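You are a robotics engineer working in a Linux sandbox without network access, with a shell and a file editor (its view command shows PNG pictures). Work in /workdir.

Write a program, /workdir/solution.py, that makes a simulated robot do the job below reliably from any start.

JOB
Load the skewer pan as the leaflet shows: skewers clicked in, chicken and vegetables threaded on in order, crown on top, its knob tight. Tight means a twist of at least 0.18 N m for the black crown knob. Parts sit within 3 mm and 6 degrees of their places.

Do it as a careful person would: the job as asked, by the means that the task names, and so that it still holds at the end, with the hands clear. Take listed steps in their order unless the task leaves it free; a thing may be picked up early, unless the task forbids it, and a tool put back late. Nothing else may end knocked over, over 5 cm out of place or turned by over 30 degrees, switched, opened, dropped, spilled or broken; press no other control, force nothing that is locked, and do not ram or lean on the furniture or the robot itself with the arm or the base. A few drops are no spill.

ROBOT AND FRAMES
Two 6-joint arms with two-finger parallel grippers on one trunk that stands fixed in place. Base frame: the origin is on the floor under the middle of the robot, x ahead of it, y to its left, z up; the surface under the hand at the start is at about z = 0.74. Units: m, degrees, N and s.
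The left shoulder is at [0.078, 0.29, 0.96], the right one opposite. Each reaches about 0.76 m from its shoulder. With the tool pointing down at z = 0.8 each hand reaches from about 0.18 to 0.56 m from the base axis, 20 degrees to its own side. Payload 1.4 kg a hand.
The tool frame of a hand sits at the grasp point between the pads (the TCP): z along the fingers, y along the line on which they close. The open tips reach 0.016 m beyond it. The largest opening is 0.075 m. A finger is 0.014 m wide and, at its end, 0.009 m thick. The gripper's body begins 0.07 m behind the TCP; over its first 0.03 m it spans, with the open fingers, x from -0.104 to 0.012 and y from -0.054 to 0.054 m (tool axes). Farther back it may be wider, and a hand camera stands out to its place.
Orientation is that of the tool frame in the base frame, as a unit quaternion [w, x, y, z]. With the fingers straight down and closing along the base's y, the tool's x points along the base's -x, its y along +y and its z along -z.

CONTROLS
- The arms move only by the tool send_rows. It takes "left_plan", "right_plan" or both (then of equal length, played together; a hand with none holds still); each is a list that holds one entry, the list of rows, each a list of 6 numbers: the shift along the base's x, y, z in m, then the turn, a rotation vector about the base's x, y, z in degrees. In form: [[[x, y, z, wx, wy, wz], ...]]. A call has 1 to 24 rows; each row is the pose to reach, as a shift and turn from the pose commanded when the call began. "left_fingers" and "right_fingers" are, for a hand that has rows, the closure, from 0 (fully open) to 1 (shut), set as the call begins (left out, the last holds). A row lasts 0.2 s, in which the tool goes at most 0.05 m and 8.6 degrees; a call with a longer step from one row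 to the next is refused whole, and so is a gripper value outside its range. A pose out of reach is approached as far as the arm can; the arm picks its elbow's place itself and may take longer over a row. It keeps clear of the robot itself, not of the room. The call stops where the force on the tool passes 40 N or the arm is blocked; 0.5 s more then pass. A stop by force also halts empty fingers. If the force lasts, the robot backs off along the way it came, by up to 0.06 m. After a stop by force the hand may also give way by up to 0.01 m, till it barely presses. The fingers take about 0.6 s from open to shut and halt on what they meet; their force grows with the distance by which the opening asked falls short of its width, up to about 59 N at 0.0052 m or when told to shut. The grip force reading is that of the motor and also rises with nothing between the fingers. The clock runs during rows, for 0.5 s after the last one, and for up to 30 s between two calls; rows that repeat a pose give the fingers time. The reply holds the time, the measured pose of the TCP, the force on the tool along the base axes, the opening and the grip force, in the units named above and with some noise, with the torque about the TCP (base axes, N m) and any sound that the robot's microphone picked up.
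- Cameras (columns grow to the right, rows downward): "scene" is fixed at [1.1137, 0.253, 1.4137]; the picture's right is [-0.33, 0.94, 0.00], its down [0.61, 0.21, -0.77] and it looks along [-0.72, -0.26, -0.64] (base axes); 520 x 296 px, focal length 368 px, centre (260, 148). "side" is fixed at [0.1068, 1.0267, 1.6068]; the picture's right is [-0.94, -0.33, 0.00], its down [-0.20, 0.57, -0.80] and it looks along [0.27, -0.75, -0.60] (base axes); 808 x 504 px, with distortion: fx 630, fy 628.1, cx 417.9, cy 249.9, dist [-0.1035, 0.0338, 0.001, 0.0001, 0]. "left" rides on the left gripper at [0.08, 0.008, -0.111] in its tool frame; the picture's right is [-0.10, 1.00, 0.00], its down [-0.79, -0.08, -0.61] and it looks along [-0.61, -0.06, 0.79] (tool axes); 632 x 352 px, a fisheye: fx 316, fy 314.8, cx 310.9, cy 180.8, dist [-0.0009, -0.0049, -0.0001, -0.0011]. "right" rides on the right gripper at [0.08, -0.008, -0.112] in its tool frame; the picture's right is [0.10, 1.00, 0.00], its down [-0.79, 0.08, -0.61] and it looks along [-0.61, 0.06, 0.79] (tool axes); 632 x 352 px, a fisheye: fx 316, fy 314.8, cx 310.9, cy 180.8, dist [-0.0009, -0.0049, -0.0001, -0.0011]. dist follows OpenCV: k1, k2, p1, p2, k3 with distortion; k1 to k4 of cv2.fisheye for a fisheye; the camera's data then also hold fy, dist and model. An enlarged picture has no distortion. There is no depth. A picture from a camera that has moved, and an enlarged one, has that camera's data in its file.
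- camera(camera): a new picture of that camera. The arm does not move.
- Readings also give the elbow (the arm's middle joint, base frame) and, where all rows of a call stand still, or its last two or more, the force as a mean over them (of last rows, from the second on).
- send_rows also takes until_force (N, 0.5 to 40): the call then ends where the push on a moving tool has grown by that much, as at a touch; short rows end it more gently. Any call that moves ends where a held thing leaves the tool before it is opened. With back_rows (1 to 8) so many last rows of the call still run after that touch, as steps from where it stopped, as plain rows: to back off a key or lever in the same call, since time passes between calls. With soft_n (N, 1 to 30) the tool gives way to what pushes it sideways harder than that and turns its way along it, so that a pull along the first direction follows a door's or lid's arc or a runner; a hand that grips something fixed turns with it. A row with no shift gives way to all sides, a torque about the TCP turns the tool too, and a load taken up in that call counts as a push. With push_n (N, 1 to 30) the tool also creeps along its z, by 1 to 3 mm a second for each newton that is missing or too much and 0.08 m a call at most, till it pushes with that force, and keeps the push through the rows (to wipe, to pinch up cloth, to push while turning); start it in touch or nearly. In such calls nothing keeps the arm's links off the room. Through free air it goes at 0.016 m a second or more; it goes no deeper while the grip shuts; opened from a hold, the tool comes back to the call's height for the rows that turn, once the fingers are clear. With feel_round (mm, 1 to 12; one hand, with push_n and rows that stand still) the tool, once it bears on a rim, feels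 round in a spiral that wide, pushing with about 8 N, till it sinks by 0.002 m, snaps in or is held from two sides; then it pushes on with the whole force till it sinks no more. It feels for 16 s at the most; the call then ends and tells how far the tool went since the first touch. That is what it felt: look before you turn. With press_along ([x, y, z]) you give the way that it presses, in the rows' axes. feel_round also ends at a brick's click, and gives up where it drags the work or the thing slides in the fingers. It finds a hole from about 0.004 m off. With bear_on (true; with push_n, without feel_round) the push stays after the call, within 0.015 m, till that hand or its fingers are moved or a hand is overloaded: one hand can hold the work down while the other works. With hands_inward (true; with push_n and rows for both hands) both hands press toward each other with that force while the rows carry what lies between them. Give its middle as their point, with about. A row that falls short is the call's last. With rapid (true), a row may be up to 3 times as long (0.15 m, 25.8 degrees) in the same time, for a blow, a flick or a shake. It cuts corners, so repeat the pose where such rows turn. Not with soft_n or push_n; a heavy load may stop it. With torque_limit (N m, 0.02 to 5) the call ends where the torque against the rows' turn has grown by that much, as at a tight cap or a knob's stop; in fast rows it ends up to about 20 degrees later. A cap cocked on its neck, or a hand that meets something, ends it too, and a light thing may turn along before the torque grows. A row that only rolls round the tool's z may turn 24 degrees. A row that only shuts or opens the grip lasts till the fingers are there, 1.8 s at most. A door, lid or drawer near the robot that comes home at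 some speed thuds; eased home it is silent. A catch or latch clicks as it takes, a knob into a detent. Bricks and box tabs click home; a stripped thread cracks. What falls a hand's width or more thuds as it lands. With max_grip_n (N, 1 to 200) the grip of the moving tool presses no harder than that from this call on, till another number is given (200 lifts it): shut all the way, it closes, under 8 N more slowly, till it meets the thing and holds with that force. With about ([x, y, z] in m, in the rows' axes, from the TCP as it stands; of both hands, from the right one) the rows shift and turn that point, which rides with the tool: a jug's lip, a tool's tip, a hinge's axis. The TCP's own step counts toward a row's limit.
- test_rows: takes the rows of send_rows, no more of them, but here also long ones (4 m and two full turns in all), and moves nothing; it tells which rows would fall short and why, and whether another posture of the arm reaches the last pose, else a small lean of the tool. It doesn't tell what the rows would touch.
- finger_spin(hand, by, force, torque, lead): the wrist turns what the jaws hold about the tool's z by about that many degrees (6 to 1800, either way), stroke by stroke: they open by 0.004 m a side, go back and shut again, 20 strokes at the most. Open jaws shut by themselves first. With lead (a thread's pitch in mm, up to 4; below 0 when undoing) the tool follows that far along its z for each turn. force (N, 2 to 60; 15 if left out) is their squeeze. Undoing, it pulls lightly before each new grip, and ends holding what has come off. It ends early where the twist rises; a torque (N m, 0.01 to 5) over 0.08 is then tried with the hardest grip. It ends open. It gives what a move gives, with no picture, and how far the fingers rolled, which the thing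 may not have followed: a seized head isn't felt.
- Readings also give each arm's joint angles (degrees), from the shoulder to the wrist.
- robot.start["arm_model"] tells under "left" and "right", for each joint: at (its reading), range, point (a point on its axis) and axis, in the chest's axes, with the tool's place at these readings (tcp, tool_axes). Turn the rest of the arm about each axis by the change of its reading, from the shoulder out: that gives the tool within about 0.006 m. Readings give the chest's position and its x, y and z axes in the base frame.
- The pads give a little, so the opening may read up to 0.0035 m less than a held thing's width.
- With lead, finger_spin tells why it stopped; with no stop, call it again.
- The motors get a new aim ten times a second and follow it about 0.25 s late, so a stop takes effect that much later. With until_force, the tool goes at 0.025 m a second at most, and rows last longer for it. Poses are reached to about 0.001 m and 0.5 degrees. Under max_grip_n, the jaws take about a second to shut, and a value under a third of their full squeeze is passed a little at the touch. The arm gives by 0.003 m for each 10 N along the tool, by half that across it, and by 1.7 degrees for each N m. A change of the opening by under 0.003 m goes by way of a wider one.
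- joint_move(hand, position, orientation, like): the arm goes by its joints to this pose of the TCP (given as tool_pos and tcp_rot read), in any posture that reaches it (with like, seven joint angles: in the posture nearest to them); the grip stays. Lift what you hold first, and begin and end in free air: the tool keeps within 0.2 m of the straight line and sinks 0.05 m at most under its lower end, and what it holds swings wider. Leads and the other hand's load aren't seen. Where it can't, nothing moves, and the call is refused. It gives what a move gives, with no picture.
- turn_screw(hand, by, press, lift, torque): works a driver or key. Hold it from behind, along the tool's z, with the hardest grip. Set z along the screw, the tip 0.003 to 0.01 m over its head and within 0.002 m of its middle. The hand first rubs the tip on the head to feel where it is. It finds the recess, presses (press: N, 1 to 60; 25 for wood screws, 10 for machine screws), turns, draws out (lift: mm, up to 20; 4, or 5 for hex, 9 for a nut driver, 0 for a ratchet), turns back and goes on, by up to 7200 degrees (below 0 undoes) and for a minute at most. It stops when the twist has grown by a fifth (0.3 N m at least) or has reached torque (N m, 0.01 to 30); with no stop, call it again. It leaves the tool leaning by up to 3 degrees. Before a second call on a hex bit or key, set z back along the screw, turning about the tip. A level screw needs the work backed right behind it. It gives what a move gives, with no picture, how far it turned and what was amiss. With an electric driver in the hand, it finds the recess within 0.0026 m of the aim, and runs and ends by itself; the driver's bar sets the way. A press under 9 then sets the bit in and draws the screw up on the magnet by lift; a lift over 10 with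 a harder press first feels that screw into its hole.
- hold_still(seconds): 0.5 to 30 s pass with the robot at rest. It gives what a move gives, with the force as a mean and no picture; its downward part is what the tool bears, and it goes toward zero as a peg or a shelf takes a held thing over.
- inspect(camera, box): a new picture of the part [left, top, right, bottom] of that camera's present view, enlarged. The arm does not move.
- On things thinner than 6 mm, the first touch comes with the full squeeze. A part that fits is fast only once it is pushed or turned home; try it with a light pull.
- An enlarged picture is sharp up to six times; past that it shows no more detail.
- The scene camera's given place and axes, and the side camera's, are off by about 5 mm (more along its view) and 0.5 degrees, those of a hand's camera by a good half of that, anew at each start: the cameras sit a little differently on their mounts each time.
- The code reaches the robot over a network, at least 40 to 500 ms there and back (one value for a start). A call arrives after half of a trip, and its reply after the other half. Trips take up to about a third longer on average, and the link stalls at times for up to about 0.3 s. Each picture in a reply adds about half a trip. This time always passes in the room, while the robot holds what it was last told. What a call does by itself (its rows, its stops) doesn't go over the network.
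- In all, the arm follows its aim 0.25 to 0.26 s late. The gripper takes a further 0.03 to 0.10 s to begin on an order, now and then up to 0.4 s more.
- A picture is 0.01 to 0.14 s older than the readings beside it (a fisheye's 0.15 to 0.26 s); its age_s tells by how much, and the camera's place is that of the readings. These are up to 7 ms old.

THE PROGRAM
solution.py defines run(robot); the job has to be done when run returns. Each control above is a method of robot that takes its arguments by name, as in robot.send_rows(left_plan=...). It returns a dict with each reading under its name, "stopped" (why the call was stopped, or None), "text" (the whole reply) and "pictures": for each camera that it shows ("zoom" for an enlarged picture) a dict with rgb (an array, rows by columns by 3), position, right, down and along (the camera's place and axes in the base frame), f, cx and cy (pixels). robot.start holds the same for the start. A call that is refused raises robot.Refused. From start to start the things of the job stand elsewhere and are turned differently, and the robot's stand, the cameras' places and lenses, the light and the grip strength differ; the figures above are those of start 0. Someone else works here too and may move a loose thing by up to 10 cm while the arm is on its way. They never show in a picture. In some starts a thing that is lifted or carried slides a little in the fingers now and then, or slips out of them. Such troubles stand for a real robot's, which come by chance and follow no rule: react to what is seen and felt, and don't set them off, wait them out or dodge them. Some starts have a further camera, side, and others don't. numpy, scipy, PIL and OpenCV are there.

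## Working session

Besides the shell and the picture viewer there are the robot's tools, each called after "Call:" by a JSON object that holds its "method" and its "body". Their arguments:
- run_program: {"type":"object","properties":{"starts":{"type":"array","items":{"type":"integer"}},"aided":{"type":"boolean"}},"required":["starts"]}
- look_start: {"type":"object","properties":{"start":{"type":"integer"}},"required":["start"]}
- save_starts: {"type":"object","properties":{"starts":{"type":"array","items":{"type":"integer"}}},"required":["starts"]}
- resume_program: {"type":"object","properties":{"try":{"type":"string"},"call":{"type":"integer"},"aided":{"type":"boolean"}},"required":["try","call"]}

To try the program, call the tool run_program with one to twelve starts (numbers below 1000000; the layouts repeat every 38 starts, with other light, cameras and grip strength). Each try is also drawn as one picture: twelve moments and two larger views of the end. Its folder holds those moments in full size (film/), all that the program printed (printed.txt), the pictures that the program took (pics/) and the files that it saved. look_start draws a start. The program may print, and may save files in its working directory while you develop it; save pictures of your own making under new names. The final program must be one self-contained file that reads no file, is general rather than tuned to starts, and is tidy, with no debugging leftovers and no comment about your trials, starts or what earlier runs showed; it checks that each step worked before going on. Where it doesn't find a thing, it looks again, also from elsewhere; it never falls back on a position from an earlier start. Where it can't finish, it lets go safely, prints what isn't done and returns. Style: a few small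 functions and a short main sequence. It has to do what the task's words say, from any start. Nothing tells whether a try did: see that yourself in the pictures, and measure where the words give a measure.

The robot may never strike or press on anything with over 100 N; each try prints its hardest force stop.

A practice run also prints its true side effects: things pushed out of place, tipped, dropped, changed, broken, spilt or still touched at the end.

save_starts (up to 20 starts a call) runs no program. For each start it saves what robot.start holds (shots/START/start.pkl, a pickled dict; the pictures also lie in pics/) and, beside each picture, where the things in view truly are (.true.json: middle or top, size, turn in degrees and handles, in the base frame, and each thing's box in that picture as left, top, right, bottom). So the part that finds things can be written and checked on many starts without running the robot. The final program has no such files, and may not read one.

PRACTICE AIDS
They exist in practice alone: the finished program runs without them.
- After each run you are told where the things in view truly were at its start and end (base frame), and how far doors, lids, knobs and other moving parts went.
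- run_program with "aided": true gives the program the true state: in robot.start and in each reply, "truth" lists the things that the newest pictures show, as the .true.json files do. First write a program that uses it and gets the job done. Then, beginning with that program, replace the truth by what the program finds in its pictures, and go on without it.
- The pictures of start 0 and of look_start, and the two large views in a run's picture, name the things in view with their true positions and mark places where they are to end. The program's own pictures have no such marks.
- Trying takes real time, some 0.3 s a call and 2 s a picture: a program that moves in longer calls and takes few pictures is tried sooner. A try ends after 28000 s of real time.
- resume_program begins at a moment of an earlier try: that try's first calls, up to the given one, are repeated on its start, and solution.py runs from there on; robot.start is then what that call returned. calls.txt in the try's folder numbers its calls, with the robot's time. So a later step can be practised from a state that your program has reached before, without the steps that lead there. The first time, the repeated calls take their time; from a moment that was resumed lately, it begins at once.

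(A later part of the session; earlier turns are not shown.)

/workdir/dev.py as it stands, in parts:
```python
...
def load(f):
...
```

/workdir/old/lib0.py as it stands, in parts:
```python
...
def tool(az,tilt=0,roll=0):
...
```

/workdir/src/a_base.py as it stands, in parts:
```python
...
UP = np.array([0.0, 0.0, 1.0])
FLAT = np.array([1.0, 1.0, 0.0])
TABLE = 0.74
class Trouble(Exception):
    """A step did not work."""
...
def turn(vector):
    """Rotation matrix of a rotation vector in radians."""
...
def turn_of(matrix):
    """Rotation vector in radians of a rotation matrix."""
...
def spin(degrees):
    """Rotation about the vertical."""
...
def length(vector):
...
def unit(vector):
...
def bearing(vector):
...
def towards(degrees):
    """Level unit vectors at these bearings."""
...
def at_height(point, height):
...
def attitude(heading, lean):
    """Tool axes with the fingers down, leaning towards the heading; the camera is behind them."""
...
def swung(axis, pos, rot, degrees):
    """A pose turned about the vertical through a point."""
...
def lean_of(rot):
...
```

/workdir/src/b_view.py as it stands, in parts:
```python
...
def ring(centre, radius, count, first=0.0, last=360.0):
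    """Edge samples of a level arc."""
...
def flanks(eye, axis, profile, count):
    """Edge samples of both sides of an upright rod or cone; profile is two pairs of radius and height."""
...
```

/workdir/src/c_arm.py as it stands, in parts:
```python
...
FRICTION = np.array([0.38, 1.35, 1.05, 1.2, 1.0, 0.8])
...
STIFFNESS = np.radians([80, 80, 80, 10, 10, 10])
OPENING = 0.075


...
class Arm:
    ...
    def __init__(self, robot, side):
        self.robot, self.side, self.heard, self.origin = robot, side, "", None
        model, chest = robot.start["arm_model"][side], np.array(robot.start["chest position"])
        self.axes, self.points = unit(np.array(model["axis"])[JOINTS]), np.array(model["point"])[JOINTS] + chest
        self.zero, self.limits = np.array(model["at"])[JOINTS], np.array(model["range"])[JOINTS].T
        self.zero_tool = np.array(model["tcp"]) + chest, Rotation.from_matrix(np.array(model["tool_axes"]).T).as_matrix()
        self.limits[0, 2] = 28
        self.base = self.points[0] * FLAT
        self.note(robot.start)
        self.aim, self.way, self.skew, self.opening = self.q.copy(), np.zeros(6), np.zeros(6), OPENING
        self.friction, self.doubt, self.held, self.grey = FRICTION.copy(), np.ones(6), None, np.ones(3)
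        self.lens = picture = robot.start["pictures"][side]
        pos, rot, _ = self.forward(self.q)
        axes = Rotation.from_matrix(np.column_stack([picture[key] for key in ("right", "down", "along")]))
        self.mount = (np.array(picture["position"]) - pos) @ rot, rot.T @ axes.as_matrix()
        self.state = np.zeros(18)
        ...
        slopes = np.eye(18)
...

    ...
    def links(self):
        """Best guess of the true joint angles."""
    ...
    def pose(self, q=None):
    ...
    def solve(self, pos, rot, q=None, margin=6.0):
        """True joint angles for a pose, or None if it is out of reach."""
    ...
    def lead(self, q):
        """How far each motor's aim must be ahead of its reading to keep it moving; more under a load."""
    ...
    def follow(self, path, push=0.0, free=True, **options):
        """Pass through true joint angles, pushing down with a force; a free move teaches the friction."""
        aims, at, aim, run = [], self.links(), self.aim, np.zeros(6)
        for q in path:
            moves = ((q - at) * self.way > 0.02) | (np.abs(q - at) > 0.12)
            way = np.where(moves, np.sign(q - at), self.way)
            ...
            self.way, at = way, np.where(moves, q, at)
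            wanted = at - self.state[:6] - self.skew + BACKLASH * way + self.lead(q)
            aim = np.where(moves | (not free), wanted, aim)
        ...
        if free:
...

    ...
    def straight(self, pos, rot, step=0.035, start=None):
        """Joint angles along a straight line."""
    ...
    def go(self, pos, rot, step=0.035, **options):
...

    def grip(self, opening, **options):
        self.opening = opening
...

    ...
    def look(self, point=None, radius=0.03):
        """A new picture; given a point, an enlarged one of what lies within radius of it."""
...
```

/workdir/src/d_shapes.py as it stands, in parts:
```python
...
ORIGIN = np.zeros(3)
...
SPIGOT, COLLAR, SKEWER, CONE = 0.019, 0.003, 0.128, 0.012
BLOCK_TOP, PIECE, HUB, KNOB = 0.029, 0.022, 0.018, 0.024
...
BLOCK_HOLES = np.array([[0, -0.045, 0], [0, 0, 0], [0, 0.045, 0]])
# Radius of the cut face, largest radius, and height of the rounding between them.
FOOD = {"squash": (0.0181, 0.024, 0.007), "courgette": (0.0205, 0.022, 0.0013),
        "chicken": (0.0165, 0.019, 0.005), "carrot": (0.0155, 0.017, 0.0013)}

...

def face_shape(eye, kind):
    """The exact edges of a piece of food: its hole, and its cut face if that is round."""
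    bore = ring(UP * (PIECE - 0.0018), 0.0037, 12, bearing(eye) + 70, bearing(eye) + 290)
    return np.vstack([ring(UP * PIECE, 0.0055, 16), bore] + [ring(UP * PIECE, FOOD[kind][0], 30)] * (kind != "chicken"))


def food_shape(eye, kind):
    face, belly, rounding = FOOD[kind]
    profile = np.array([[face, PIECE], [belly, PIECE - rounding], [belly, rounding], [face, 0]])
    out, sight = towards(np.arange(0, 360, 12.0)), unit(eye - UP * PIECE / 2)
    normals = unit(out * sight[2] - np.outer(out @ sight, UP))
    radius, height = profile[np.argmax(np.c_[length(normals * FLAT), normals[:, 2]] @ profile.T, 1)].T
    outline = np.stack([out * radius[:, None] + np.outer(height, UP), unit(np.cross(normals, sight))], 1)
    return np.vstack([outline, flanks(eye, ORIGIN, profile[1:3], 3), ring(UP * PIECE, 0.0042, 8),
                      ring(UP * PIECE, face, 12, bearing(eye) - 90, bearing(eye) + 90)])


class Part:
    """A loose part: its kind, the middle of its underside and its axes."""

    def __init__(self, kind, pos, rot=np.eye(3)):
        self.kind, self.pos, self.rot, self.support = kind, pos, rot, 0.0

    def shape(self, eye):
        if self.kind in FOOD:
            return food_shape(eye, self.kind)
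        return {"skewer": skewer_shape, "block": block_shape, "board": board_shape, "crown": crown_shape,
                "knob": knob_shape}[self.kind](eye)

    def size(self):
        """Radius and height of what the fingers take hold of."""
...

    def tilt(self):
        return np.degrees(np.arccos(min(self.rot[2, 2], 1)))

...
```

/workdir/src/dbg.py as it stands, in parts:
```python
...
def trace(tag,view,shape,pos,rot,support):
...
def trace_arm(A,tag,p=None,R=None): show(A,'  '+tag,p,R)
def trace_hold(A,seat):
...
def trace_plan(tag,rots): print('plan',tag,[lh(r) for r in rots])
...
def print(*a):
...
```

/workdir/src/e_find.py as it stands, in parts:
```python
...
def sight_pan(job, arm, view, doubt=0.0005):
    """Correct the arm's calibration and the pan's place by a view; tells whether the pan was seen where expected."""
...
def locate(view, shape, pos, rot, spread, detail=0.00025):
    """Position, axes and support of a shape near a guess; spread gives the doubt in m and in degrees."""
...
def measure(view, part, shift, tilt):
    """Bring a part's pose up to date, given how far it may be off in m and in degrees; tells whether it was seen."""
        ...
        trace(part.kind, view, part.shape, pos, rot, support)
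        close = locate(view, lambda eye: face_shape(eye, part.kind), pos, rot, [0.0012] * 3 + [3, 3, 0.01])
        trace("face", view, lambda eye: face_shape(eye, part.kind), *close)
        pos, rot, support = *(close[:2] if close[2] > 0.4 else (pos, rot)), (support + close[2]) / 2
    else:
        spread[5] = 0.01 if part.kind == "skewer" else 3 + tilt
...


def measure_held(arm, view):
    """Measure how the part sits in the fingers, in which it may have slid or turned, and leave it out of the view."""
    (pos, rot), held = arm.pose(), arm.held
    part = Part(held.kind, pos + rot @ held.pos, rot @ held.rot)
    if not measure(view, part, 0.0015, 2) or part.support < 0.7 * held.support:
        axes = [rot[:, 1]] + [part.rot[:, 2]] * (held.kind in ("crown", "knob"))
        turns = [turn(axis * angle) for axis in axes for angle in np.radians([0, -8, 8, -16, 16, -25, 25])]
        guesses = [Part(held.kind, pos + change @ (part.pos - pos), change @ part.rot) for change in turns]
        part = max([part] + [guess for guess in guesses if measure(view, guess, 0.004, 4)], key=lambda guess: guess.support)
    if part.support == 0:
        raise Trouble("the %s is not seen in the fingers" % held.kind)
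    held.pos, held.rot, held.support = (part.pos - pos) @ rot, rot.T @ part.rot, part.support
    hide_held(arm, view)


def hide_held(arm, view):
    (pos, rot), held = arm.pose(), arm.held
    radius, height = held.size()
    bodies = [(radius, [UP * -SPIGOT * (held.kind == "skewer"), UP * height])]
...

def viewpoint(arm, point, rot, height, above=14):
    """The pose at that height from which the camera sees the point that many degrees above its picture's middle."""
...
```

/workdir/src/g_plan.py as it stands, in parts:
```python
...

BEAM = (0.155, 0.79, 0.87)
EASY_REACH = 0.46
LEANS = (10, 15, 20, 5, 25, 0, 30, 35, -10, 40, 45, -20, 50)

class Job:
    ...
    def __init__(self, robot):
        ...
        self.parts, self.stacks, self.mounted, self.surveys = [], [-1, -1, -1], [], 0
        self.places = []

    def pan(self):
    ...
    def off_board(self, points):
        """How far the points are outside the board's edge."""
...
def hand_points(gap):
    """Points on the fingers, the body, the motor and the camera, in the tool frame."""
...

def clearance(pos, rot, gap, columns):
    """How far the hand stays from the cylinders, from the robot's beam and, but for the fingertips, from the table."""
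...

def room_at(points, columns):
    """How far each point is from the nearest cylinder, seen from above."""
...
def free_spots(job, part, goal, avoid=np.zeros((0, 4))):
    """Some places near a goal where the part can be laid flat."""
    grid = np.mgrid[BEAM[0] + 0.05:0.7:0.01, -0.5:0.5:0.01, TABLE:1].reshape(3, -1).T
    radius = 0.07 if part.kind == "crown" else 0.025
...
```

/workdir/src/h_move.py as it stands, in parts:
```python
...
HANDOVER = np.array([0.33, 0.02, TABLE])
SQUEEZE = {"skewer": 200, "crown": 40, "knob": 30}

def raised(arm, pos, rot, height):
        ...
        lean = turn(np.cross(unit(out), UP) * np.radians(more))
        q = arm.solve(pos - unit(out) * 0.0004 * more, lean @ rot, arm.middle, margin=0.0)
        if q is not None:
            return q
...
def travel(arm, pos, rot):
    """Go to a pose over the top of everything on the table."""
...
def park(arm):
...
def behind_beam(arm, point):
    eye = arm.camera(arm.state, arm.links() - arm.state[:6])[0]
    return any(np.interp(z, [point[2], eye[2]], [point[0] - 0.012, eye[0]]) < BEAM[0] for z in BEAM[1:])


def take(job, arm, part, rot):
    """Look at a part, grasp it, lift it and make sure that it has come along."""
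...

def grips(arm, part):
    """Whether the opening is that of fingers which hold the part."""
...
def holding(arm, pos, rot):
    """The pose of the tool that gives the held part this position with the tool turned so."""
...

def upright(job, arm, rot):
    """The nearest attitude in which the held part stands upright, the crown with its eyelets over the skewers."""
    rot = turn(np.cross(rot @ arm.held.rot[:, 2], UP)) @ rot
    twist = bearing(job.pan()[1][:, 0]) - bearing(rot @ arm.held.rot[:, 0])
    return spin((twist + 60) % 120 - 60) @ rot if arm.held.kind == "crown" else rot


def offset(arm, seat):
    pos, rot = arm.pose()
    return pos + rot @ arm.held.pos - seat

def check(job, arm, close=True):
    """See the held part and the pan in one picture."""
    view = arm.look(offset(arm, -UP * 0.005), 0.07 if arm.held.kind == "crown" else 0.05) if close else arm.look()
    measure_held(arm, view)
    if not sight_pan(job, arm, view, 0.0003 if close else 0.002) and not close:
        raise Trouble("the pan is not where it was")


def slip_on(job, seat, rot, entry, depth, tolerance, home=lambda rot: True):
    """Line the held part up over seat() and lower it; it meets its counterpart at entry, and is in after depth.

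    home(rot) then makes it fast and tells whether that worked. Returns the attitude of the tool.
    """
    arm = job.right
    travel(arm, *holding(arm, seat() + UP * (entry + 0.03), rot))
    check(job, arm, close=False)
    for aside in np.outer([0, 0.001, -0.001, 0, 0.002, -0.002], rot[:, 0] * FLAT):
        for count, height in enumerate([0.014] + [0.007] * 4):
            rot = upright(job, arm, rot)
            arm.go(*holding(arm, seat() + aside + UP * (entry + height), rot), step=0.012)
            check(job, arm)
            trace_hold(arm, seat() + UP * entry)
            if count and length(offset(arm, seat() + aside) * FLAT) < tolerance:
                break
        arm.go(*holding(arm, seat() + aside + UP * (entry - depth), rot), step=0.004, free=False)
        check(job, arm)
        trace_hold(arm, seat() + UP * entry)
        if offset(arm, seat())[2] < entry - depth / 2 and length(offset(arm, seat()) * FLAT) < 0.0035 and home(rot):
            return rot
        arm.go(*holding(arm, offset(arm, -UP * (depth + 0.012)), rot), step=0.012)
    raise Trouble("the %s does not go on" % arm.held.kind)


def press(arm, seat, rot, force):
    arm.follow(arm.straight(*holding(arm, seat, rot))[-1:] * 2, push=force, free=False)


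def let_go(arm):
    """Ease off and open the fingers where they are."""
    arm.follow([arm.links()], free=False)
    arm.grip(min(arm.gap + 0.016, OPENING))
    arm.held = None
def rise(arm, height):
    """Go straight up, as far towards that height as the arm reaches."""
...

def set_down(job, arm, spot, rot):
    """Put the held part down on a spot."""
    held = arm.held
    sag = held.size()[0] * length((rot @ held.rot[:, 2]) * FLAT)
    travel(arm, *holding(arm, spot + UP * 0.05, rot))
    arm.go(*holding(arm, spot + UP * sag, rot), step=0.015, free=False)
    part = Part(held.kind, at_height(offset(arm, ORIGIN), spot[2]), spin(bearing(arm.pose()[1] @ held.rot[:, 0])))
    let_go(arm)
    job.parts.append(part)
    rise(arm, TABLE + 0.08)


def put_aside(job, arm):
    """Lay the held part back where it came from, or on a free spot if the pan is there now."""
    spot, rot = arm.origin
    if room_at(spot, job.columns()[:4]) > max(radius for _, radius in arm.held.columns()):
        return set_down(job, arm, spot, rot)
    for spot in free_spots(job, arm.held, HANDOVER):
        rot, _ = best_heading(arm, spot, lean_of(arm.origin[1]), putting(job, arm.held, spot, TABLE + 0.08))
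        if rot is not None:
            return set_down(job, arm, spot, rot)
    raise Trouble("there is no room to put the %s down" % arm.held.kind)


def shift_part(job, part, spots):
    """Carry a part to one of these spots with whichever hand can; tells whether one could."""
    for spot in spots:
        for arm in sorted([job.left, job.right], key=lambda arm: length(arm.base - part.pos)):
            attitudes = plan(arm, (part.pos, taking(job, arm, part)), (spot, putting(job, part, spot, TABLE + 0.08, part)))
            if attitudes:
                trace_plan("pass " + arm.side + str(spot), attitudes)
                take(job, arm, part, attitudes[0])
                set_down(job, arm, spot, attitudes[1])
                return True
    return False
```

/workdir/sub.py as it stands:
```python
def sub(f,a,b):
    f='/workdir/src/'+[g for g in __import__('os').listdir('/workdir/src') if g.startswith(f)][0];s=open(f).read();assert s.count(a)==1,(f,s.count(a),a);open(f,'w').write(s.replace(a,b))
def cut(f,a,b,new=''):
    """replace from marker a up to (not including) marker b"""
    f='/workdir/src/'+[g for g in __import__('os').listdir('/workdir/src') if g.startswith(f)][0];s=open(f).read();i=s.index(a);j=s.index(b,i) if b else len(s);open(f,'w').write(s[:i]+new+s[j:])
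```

```bash
cd /workdir && cat > o.py <<'E'
import pickle,sys,numpy as np
np.set_printoptions(precision=1,suppress=True,linewidth=200,floatmode='fixed')
o=np.array(pickle.load(open('runs/%s/o.pkl'%sys.argv[1],'rb')));n=6
for g in o.reshape(-1,n,o.shape[1]):
    a,b=g[1:,4:7]*1000,g[1:,7:10]*1000
    print('r%.2f l%2d m%d j4 %2d'%tuple(g[0,:4]),'hover',a.mean(0),'sd',a.std(0),' drift',(b-a).mean(0),'sd',(b-a).std(0))
E
python o.py 032_start7; cat runs/032_start7/log.txt | cut -c1-100 | tail -3
```

```text
r0.38 l10 m0 j4 81 hover [-1.0  0.8 -1.0] sd [0.7 1.3 1.1]  drift [0.1 0.0 0.8] sd [0.2 0.6 1.0]
r0.38 l10 m1 j4 81 hover [-0.6  0.8  0.7] sd [0.5 1.2 1.5]  drift [-0.6 -0.0 -1.6] sd [1.3 1.2 1.2]
r0.38 l10 m2 j4 81 hover [-2.0  0.4 -0.6] sd [1.4 1.1 1.8]  drift [ 0.3  0.2 -0.2] sd [1.2 0.9 1.5]
r0.38 l10 m3 j4 81 hover [-0.1  0.8 -0.3] sd [0.5 0.6 1.2]  drift [-0.7 -0.5 -0.4] sd [0.7 0.9 1.5]
r0.42 l20 m0 j4 80 hover [-1.0  0.5  0.8] sd [0.6 0.6 3.5]  drift [-0.7  0.5 -1.1] sd [0.7 0.8 4.3]
r0.42 l20 m1 j4 80 hover [-0.8  1.0 -0.6] sd [0.7 1.3 2.1]  drift [ 0.2 -0.8 -0.4] sd [1.2 1.4 1.9]
r0.42 l20 m2 j4 81 hover [-1.2  0.7  0.1] sd [0.7 0.7 2.0]  drift [-0.5  0.2 -0.9] sd [1.3 0.9 1.3]
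r0.42 l20 m3 j4 81 hover [-0.5  0.7  0.2] sd [0.3 0.7 1.1]  drift [-0.2 -0.0  0.3] sd [0.5 0.4 1.3]
r0.47 l20 m0 j4 63 hover [-1.7  0.8 -0.6] sd [0.5 0.5 2.9]  drift [-0.5  0.0 -1.0] sd [0.8 1.0 3.3]
r0.47 l20 m1 j4 63 hover [-0.5  0.4  0.2] sd [0.9 0.5 1.4]  drift [-0.2  0.3 -2.5] sd [0.8 0.9 0.7]
r0.47 l20 m2 j4 62 hover [-1.5  1.6 -2.4] sd [0.6 0.6 1.1]  drift [0.1 0.1 0.4] sd [1.0 0.9 1.8]
r0.47 l20 m3 j4 64 hover [-0.9  1.5 -1.3] sd [0.9 1.0 2.2]  drift [ 0.1 -0.8 -1.3] sd [1.1 1.4 2.6]
r0.48 l30 m0 j4 76 hover [-0.8  0.9  0.5] sd [1.0 0.4 3.5]  drift [-0.7  0.4 -1.9] sd [0.8 0.7 3.6]
r0.48 l30 m1 j4 77 hover [-0.5  1.3 -0.3] sd [0.5 1.0 1.8]  drift [ 0.2 -0.0  0.2] sd [0.8 1.5 1.9]
r0.48 l30 m2 j4 77 hover [-2.1  1.0  0.5] sd [1.2 1.7 3.3]  drift [ 0.4  0.3 -2.7] sd [1.0 2.4 3.4]
r0.48 l30 m3 j4 76 hover [-0.7  0.9  0.6] sd [0.3 0.8 1.9]  drift [-0.0 -0.7 -0.7] sd [0.6 1.8 3.2]
r0.54 l35 m0 j4 64 hover [-1.5  1.0 -0.1] sd [0.5 0.6 1.0]  drift [-0.7 -0.5 -2.1] sd [1.0 1.1 2.9]
r0.54 l35 m1 j4 65 hover [-0.8  0.7 -0.5] sd [0.5 1.0 1.1]  drift [-0.6 -0.2 -1.9] sd [1.3 0.9 2.2]
r0.54 l35 m2 j4 65 hover [-1.8  1.5 -0.3] sd [0.6 1.0 1.2]  drift [-0.8 -0.6 -0.6] sd [0.7 1.8 1.4]
r0.54 l35 m3 j4 64 hover [-0.3  1.0 -0.1] sd [0.9 0.4 1.1]  drift [-0.6 -0.7 -1.1] sd [0.5 0.9 1.9]
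[ 39.6 159.4 115.9 117.6 107.8  82.3]
```

```bash
cd /workdir && cp -r src src_029 && cat > e1.py <<'E'
from sub import *
# ---- arm
sub('c_','OPENING = 0.075\n','SLACK = np.array([0.5, 0, 0, 0, 1, 1])\nOPENING = 0.075\n')
sub('c_','self.robot, self.side, self.heard, self.origin = robot, side, "", None','self.robot, self.side, self.heard, self.held, self.grey = robot, side, "", None, np.ones(3)')
sub('c_','self.friction, self.doubt, self.held, self.grey = FRICTION.copy(), np.ones(6), None, np.ones(3)','self.friction, self.doubt, self.lag, self.calibrated = FRICTION.copy(), np.ones(6), np.zeros(6), False')
sub('c_','''        aims, at, aim, run = [], self.links(), self.aim, np.zeros(6)
''','''        aims, at, aim, run = [], self.links(), self.aim, np.zeros(6)
        self.lag = self.lag * (not free)
''')
sub('c_','BACKLASH * way + self.lead(q)','BACKLASH * way + self.lead(q) + self.lag')
sub('c_','''    def grip(self''','''    def lower(self, pos, rot):
        """Come down on a pose, each time in the same way, and learn by how much the joints then fall short."""
        *path, top = self.straight(pos + UP * 0.02, rot)
        path += [top - SLACK, top] + self.straight(pos, rot, 0.0042, top)
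        self.follow(path, free=False)
        self.lag = np.clip(self.lag + 0.6 * (path[-1] - self.links()), -1, 1)

    def grip(self''')
# ---- shapes
sub('d_','"squash": (0.0181, 0.024, 0.007)','"squash": (0.0183, 0.0243, 0.007)')
sub('d_','"chicken": (0.0165, 0.019, 0.005)','"chicken": (0.0168, 0.0194, 0.005)')
cut('d_','def face_shape','class Part','''def face_shape(eye, kind):
    """The exact edges of a piece of food on the side towards the eye: its hole, and its cut face if that is round."""
    side, middle = np.sign(eye[2] - PIECE / 2), UP * PIECE / 2
    face = middle + side * middle
    bore = ring(face - side * UP * 0.0018, 0.0037, 12, bearing(eye) + 70, bearing(eye) + 290)
    return np.vstack([ring(face, 0.0055, 16), bore] + [ring(face, FOOD[kind][0], 30)] * (kind != "chicken"))


def edge_on(eye):
    """Whether the faces of a piece of food are seen at too flat an angle to be of use."""
    return abs(eye[2] - PIECE / 2) < PIECE / 2 + 0.12 * length(eye)


def food_shape(eye, kind):
    face, belly, rounding = FOOD[kind]
    profile = np.array([[face, PIECE], [belly, PIECE - rounding], [belly, rounding], [face, 0]])
    out, sight = towards(np.arange(0, 360, 12.0)), unit(eye - UP * PIECE / 2)
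    normals = unit(out * abs(sight[2]) - np.sign(sight[2]) * np.outer(out @ sight, UP))
    radius, height = profile[np.argmax(np.c_[length(normals * FLAT), normals[:, 2]] @ profile.T, 1)].T
    outline = np.stack([out * radius[:, None] + np.outer(height, UP), unit(np.cross(normals, sight))], 1)
    if edge_on(eye):
        return np.vstack([outline, flanks(eye, ORIGIN, profile[1:3], 7)])
    top = UP * PIECE * (sight[2] > 0)
    return np.vstack([outline, flanks(eye, ORIGIN, profile[1:3], 3), ring(top, 0.0042, 8),
                      ring(top, face, 12, bearing(eye) - 90, bearing(eye) + 90)])


''')
cut('d_','    def tilt(self)',None,'''    def middle(self):
        return self.pos + self.rot[:, 2] * self.size()[1] / 2

    def tilt(self, rot=np.eye(3)):
        """How far it is from upright, also if turned by rot; food is the same either way up."""
        up = rot[2] @ self.rot[:, 2]
        return np.degrees(np.arccos(min(abs(up) if self.kind in FOOD else up, 1)))

    def extent(self, rot=np.eye(3)):
        """How far it reaches above and below its middle, also if turned by rot."""
        (radius, height), tilt = self.size(), np.radians(self.tilt(rot))
        return radius * np.sin(tilt) + height / 2 * abs(np.cos(tilt))

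    def columns(self):
        """Upright cylinders (centre of the top, radius) that enclose it."""
        if self.kind == "board":
            return []
        if self.kind == "block":
            return [(self.pos + self.rot @ hole + UP * BLOCK_TOP, 0.033) for hole in BLOCK_HOLES]
        columns = [(self.middle() + UP * self.extent(), max(self.size()[0], 0.006))]
        return columns + [(self.pos + UP * 0.004, 0.071)] * (self.kind == "crown")
''')
# ---- measuring
sub('e_','''        close = locate(view, lambda eye: face_shape(eye, part.kind), pos, rot, [0.0012] * 3 + [3, 3, 0.01])
        trace("face", view, lambda eye: face_shape(eye, part.kind), *close)
        pos, rot, support = *(close[:2] if close[2] > 0.4 else (pos, rot)), (support + close[2]) / 2
''','''        if not edge_on((view.pos - pos) @ rot):
            close = locate(view, lambda eye: face_shape(eye, part.kind), pos, rot, [0.0012] * 3 + [3, 3, 0.01])
            trace("face", view, lambda eye: face_shape(eye, part.kind), *close)
            pos, rot, support = *(close[:2] if close[2] > 0.4 else (pos, rot)), (support + close[2]) / 2
''')
cut('e_','def measure_held','def hide_held','''def measure_held(arm, view):
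    """Measure how the part sits in the fingers, in which it may have slid or turned, and leave it out of the view."""
    (pos, rot), held = arm.pose(), arm.held
    part, pads = Part(held.kind, pos + rot @ held.pos, rot @ held.rot), pos + PADS * rot[:, 2]
    if not measure(view, part, 0.0015, 2) or part.support < 0.75 * held.support:
        axes = [rot[:, 1]] + [part.rot[:, 2]] * (held.kind in ("crown", "knob"))
        angles = np.arange(-84, 85, 12) if held.kind in FOOD else np.arange(-24, 25, 8)
        turns = [turn(axis * angle) for axis in axes for angle in np.radians(angles)]
        guesses = [Part(held.kind, pads + change @ (part.pos - pads), change @ part.rot) for change in turns]
        part = max([part] + [guess for guess in guesses if measure(view, guess, 0.004, 4)], key=lambda guess: guess.support)
    if part.support < 0.45:
        raise Trouble("the %s is not seen in the fingers" % held.kind)
    held.pos, held.rot = (part.pos - pos) @ rot, rot.T @ part.rot
    held.support = max(held.support, part.support)
    hide_held(arm, view)


''')
sub('c_','OPENING = 0.075\n','OPENING, PADS = 0.075, 0.008\n')
# ---- planning
sub('g_','BEAM = (0.155, 0.79, 0.87)','BEAM = (0.14, 0.8, 0.86)')
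sub('g_','LEANS = (10, 15, 20, 5, 25, 0, 30, 35, -10, 40, 45, -20, 50)','LEANS = (10, 15, 20, 5, 25, 0, 30, 35, -10, 40, 45, -20, -30, 50)')
sub('g_','''        self.places = []
''','''        self.clicked, self.places, self.botched = [False] * 3, [], []
''')
cut('g_','def clearance','def room_at','''def clearance(pos, rot, gap, columns, sight=None):
    """How far the hand stays from the cylinders, from the robot's beam and, but for the fingertips, from the table.

    With sight, a point, the cylinders must also keep clear of the camera's view of it.
    """
    local = hand_points(gap)
    points = local @ rot.T + pos
    x, _, z = points.T
    beam = np.hypot(np.maximum(x - BEAM[0], 0), np.maximum(np.maximum(BEAM[1] - z, z - BEAM[2]), 0)).min()
    room = min(np.interp(beam, [0.015, 0.03, 0.045], [0, 0.003, 0.015]), z[local[:, 2] < -0.03].min() - TABLE - 0.008)
    if sight is not None:
        lens = pos + rot @ [0.08, 0, -0.112]
        points = np.vstack([points, np.linspace(lens, sight + 0.04 * unit(lens - sight), 20) + UP * 0.01])
    near = columns[length(columns[:, :2] - pos[:2]) < 0.19 + columns[:, 3]].T[..., None]
    x, y, z = points.T
    return np.maximum(np.hypot(x - near[0], y - near[1]) - near[3], z - near[2]).min(initial=room)


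def grasp_point(part, rot):
    """Where the TCP takes hold of a part; of a skewer so far down that the camera still sees its foot."""
    depth = np.interp(lean_of(rot), [20, 30, 40], [0.053, 0.06, 0.075])
    height = {"skewer": SKEWER - depth, "crown": 0.016, "knob": 0.0185}.get(part.kind, PIECE / 2)
    return part.pos + part.rot[:, 2] * height - PADS * rot[:, 2]


def opening_for(part):
    return min(2 * part.size()[0] + 0.024, OPENING)


def approach(arm, part, rot):
    """The poses on the way to a part: to look at it, above it, and at it."""
    grasp, top = grasp_point(part, rot), part.middle()[2] + part.extent()
    return [viewpoint(arm, part.pos + UP * 0.02, rot, top + 0.06, 18), (at_height(grasp, top + 0.035), rot), (grasp, rot)]


def taking(job, arm, part):
    """A leg is a function that gives for an attitude the poses to reach and the room that they leave.

    This one takes a part: squarely, with no finger on the board's edge, and not in a way that has failed before.
    """
    def leg(rot):
        poses, gap = approach(arm, part, rot), opening_for(part)
        rooms = [np.interp(abs(rot[:, 1] @ part.rot[:, 2]), [0.13, 0.25, 0.45], [0.015, 0.004, 0])]
        rooms += [0.002 for axes in botched if np.trace(axes.T @ rot) > 2.85]
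        if job.off_board(part.pos) > 0.015:
            tips = poses[2][0] + np.array([[0, gap / 2 + 0.005, 0.012], [0, -gap / 2 - 0.005, 0.012]]) @ rot.T
            rooms.append(max(job.off_board(tips).min() - 0.004, 0.004))
        return poses, min(rooms + [clearance(*pose, gap, columns) for pose in poses[::2] if min(rooms) > 0])

    columns = job.columns(without=part)
    botched = [rot for pos, rot in job.botched if length((pos - part.pos) * FLAT) < 0.025]
    return leg


def putting(job, part, seat, top, without=None):
    """The leg that brings a part down on a seat, with the TCP coming from the height top, and the seat in view."""
    def leg(rot):
        pos = grasp_point(Part(part.kind, seat), rot)
        turned = [swung(seat, pos + UP * 0.02, rot, angle) for angle in (-30, 30) if part.kind == "knob"]
        room = clearance(pos, rot, opening_for(part) - 0.004, columns, seat)
        steepness = np.interp(lean_of(rot), [-20, -5, 30, 45], [0.006, 0.015, 0.015, 0.005])
        return [(at_height(pos, top), rot), (pos, rot)] + turned, min(room, steepness)

    columns = job.columns(without)
    return leg


def best_heading(arm, point, lean, leg):
    """Of the attitudes with this lean, the one in which a leg is roomiest and well within reach; and its rating."""
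    rated, best = [], (0.0, None)
    for swerve in range(-105, 106, 15):
        rot = attitude(bearing(point - arm.base) + swerve, lean)
        poses, room = leg(rot)
        rated.append((min(room, 0.015) * (1 - 0.002 * abs(swerve)), swerve, rot, poses))
    for rating, _, rot, poses in sorted(rated, reverse=True):
        if rating > best[0]:
            postures = list(takewhile(lambda q: q is not None, (arm.solve(*pose, arm.middle) for pose in poses)))
            rating *= len(postures) == len(poses) and np.interp(min(q[2] for q in postures), [34, 54], [0.2, 1])
            best = (rating, rot) if rating > best[0] else best
    return best


def plan(arm, *stages, leans=LEANS):
    """The rating and the first attitude of the best way through stages, each a point and a leg.

    All stages lean alike, so that a part stays level. The attitude is None if there is no way.
    """
    best = 0.0005, None
    for lean in leans:
        found = []
        for point, leg in stages:
            if best[0] < 0.011 and all(rating > 1.15 * best[0] for rating, _ in found):
                found.append(best_heading(arm, point, lean, leg))
        if found and (rating := min(rating for rating, _ in found)) > 1.15 * best[0]:
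            best = rating, found[0][1]
    return best


''')
sub('g_','BEAM[0] + 0.05:0.7:0.01','BEAM[0] + 0.08:0.7:0.01')
# ---- handling
sub('h_','arm.middle, margin=0.0)\n        if q is not None','arm.middle, margin=3.0)\n        if q is not None')
sub('h_','SQUEEZE = {"skewer": 200, "crown": 40, "knob": 30}','SQUEEZE = {"skewer": 200, "knob": 30}')
sub('h_','< BEAM[0] for z in BEAM[1:])','< BEAM[0] + 0.015 for z in BEAM[1:])')
cut('h_','def take(','def grips(','''def grasp(job, arm, part, rot):
    """Look at a part, bring the fingers round it and close them; a way that fails is kept in mind."""
    def miss(shift, tilt):
        """See the part anew; how far the hand is from where it should take it."""
        if not behind_beam(arm, part.middle()):
            view = arm.look(part.pos + UP * 0.018, 0.07 if part.kind == "crown" else 0.045 + shift)
            if not measure(view, part, shift, tilt) or part.support < 0.45:
                raise Trouble("the %s is not where it was" % part.kind)
        trace_arm(arm, "grasp", grasp_point(part, rot), rot)
        return arm.pose()[0] - grasp_point(part, rot)

    park(job.left if arm is job.right else job.right)
    arm.opening = opening_for(part)
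    job.botched.append((part.pos, rot))
    travel(arm, *approach(arm, part, rot)[0])
    miss(0.007, 6 if part.kind in FOOD else 2)
    arm.go(*approach(arm, part, rot)[1])
    for _ in range(3):
        arm.lower(grasp_point(part, rot) + UP * 0.01, rot)
        if length(miss(0.003, 2) * FLAT) < 0.0025:
            break
    for deeper in 0.001, 0.005:
        arm.go(grasp_point(part, rot) - UP * deeper, rot, step=0.005, free=False)
        if (left := miss(0.002, 2))[2] < 0.003:
            break
    if length(left) > 0.009:
        raise Trouble("the fingers do not get round the %s" % part.kind)
    arm.grip(0, max_grip_n=SQUEEZE.get(part.kind, 45))
    if not grips(arm, part):
        arm.grip(opening_for(part))
        raise Trouble("the fingers have missed the %s" % part.kind)
    pos, axes = arm.pose()
    aside = (grasp_point(part, axes) - pos) @ axes * [0, 1, 0]
    arm.held = Part(part.kind, (part.pos - pos) @ axes - aside, axes.T @ part.rot)
    arm.held.support = 0.7


def take(job, arm, part, rot):
    """Grasp a part, lift it and make sure that it has come along."""
    grasp(job, arm, part, rot)
    job.parts.remove(part)
    arm.go(arm.pose()[0] + UP * 0.035, rot, step=0.012)
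    trace_arm(arm, "lifted")
    if not grips(arm, part):
        raise Trouble("the %s has not come along" % part.kind)
    job.botched.pop()


''')
cut('h_','def upright(','def offset(','''def upright(job, arm, rot):
    """The nearest attitude in which the held part stands upright, the crown with its eyelets over the skewers."""
    axis = rot @ arm.held.rot[:, 2]
    rot = turn(unit(np.cross(axis, UP)) * np.arccos(min(axis[2], 1))) @ rot
    twist = bearing(job.pan()[1][:, 0]) - bearing(rot @ arm.held.rot[:, 0])
    return spin((twist + 60) % 120 - 60) @ rot if arm.held.kind == "crown" else rot


''')
cut('h_','def check(','def press(','''def check(job, arm, close=True):
    """See the held part and the pan in one picture; tells whether the pan was seen."""
    view = arm.look(offset(arm, -UP * 0.005), 0.07 if arm.held.kind == "crown" else 0.05) if close else arm.look()
    measure_held(arm, view)
    return sight_pan(job, arm, view, 0.0003 if close else 0.002)


def line_up(job, spot, rot, tolerance):
    """Bring the held part to hover just over spot(); returns the attitude in which it is upright there."""
    arm = job.right
    for height in [0.014] + [0.008] * 5:
        if length(turn_of(upright(job, arm, rot) @ rot.T)) > np.radians(15):
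            raise Trouble("the %s has turned in the fingers" % arm.held.kind)
        rot = upright(job, arm, rot)
        arm.lower(*holding(arm, spot() + UP * height, rot))
        if not check(job, arm) and not check(job, arm, close=False):
            raise Trouble("the pan is not where it was")
        trace_hold(arm, spot())
        if height < 0.01 and length(offset(arm, spot()) * FLAT) < tolerance:
            break
    return rot


def slip_on(job, seat, rot, entry, depth, tolerance, home=lambda rot: True):
    """Line the held part up over seat() and lower it; it meets its counterpart at entry, and is in after depth.

    home(rot) then makes it fast and tells whether that worked. Returns the attitude of the tool.
    """
    arm = job.right
    travel(arm, *holding(arm, seat() + UP * (entry + 0.034), rot))
    if not check(job, arm, close=False):
        raise Trouble("the pan is not where it was")
    for aside in np.outer([0, 1, -1, 0, 2, -2], unit(rot[:, 0] * FLAT) * tolerance):
        rot = line_up(job, lambda: seat() + aside + UP * entry, rot, tolerance)
        arm.go(*holding(arm, seat() + aside + UP * (entry - depth - 0.004), rot), step=0.0042, free=False)
        check(job, arm)
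        trace_hold(arm, seat() + UP * entry)
        if offset(arm, seat())[2] < entry - depth / 2 and length(offset(arm, seat()) * FLAT) < 0.0035 and home(rot):
            return rot
        arm.go(arm.pose()[0] + UP * (entry + 0.015 - offset(arm, seat())[2]), rot, step=0.008, free=False)
    raise Trouble("the %s does not go on" % arm.held.kind)


''')
sub('h_','arm.grip(min(arm.gap + 0.016, OPENING))','arm.grip(min(arm.gap + 0.022, OPENING))')
cut('h_','def set_down(',None,'''def set_down(job, arm, spot, rot):
    """Put the held part down on a spot; if it is tilted, it tips flat as the fingers open."""
    held = arm.held
    pos = spot + UP * held.extent(rot) - rot @ held.middle()
    travel(arm, pos + UP * 0.04, rot)
    arm.lower(pos + UP * 0.01, rot)
    arm.go(pos - UP * 0.002, rot, step=0.005, free=False)
    part = Part(held.kind, at_height(offset(arm, ORIGIN), spot[2]), spin(bearing(arm.pose()[1] @ held.rot[:, 0])))
    let_go(arm)
    job.parts.append(part)
    rise(arm, TABLE + 0.08)


def put_aside(job, arm, spots=()):
    """Lay the held part flat on one of these spots, or else on any free one."""
    spots = list(spots) + free_spots(job, arm.held, HANDOVER) + free_spots(job, arm.held, arm.pose()[0] * FLAT)
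    for spot, tilt in product(spots, (7, 20, 38)):
        leans = [lean for lean in LEANS if arm.held.tilt(attitude(0, lean)) < tilt]
        _, rot = plan(arm, (spot, putting(job, arm.held, spot, TABLE + 0.08)), leans=leans)
        if rot is not None:
            trace_plan("put " + str(spot * 1000), [rot])
            return set_down(job, arm, spot, rot)
    raise Trouble("there is no room to put the %s down" % arm.held.kind)


def shift_part(job, parts, spots):
    """Carry whichever of the parts either hand takes best to one of spots(part); tells whether that could be done."""
    options = [(*plan(arm, (part.pos, taking(job, arm, part))), arm, part) for part in parts for arm in (job.left, job.right)]
    for _, rot, arm, part in sorted(options, key=lambda option: -option[0]):
        if rot is not None and (goals := spots(part)):
            trace_plan("pass " + arm.side, [rot])
            take(job, arm, part, rot)
            put_aside(job, arm, goals)
            return True
    return False
''')
E
python e1.py && grep -n "origin" src/*.py
```

```text
src/j_steps.py:66:            rot, _ = best_heading(arm, seat, lean_of(arm.origin[1]), lambda rot: leg(upright(job, arm, rot)))
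```

```bash
cd /workdir && wc -l src/*.py dbg.py && cat src/a_base.py src/b_view.py src/c_arm.py
```

```text
   76 src/a_base.py
  130 src/b_view.py
  211 src/c_arm.py
  172 src/d_shapes.py
   80 src/dbg.py
   85 src/e_find.py
  134 src/f_search.py
  208 src/g_plan.py
  209 src/h_move.py
  106 src/i_survey.py
  278 src/j_steps.py
 1689 totalwc: dbg.py: No such file or directory
```

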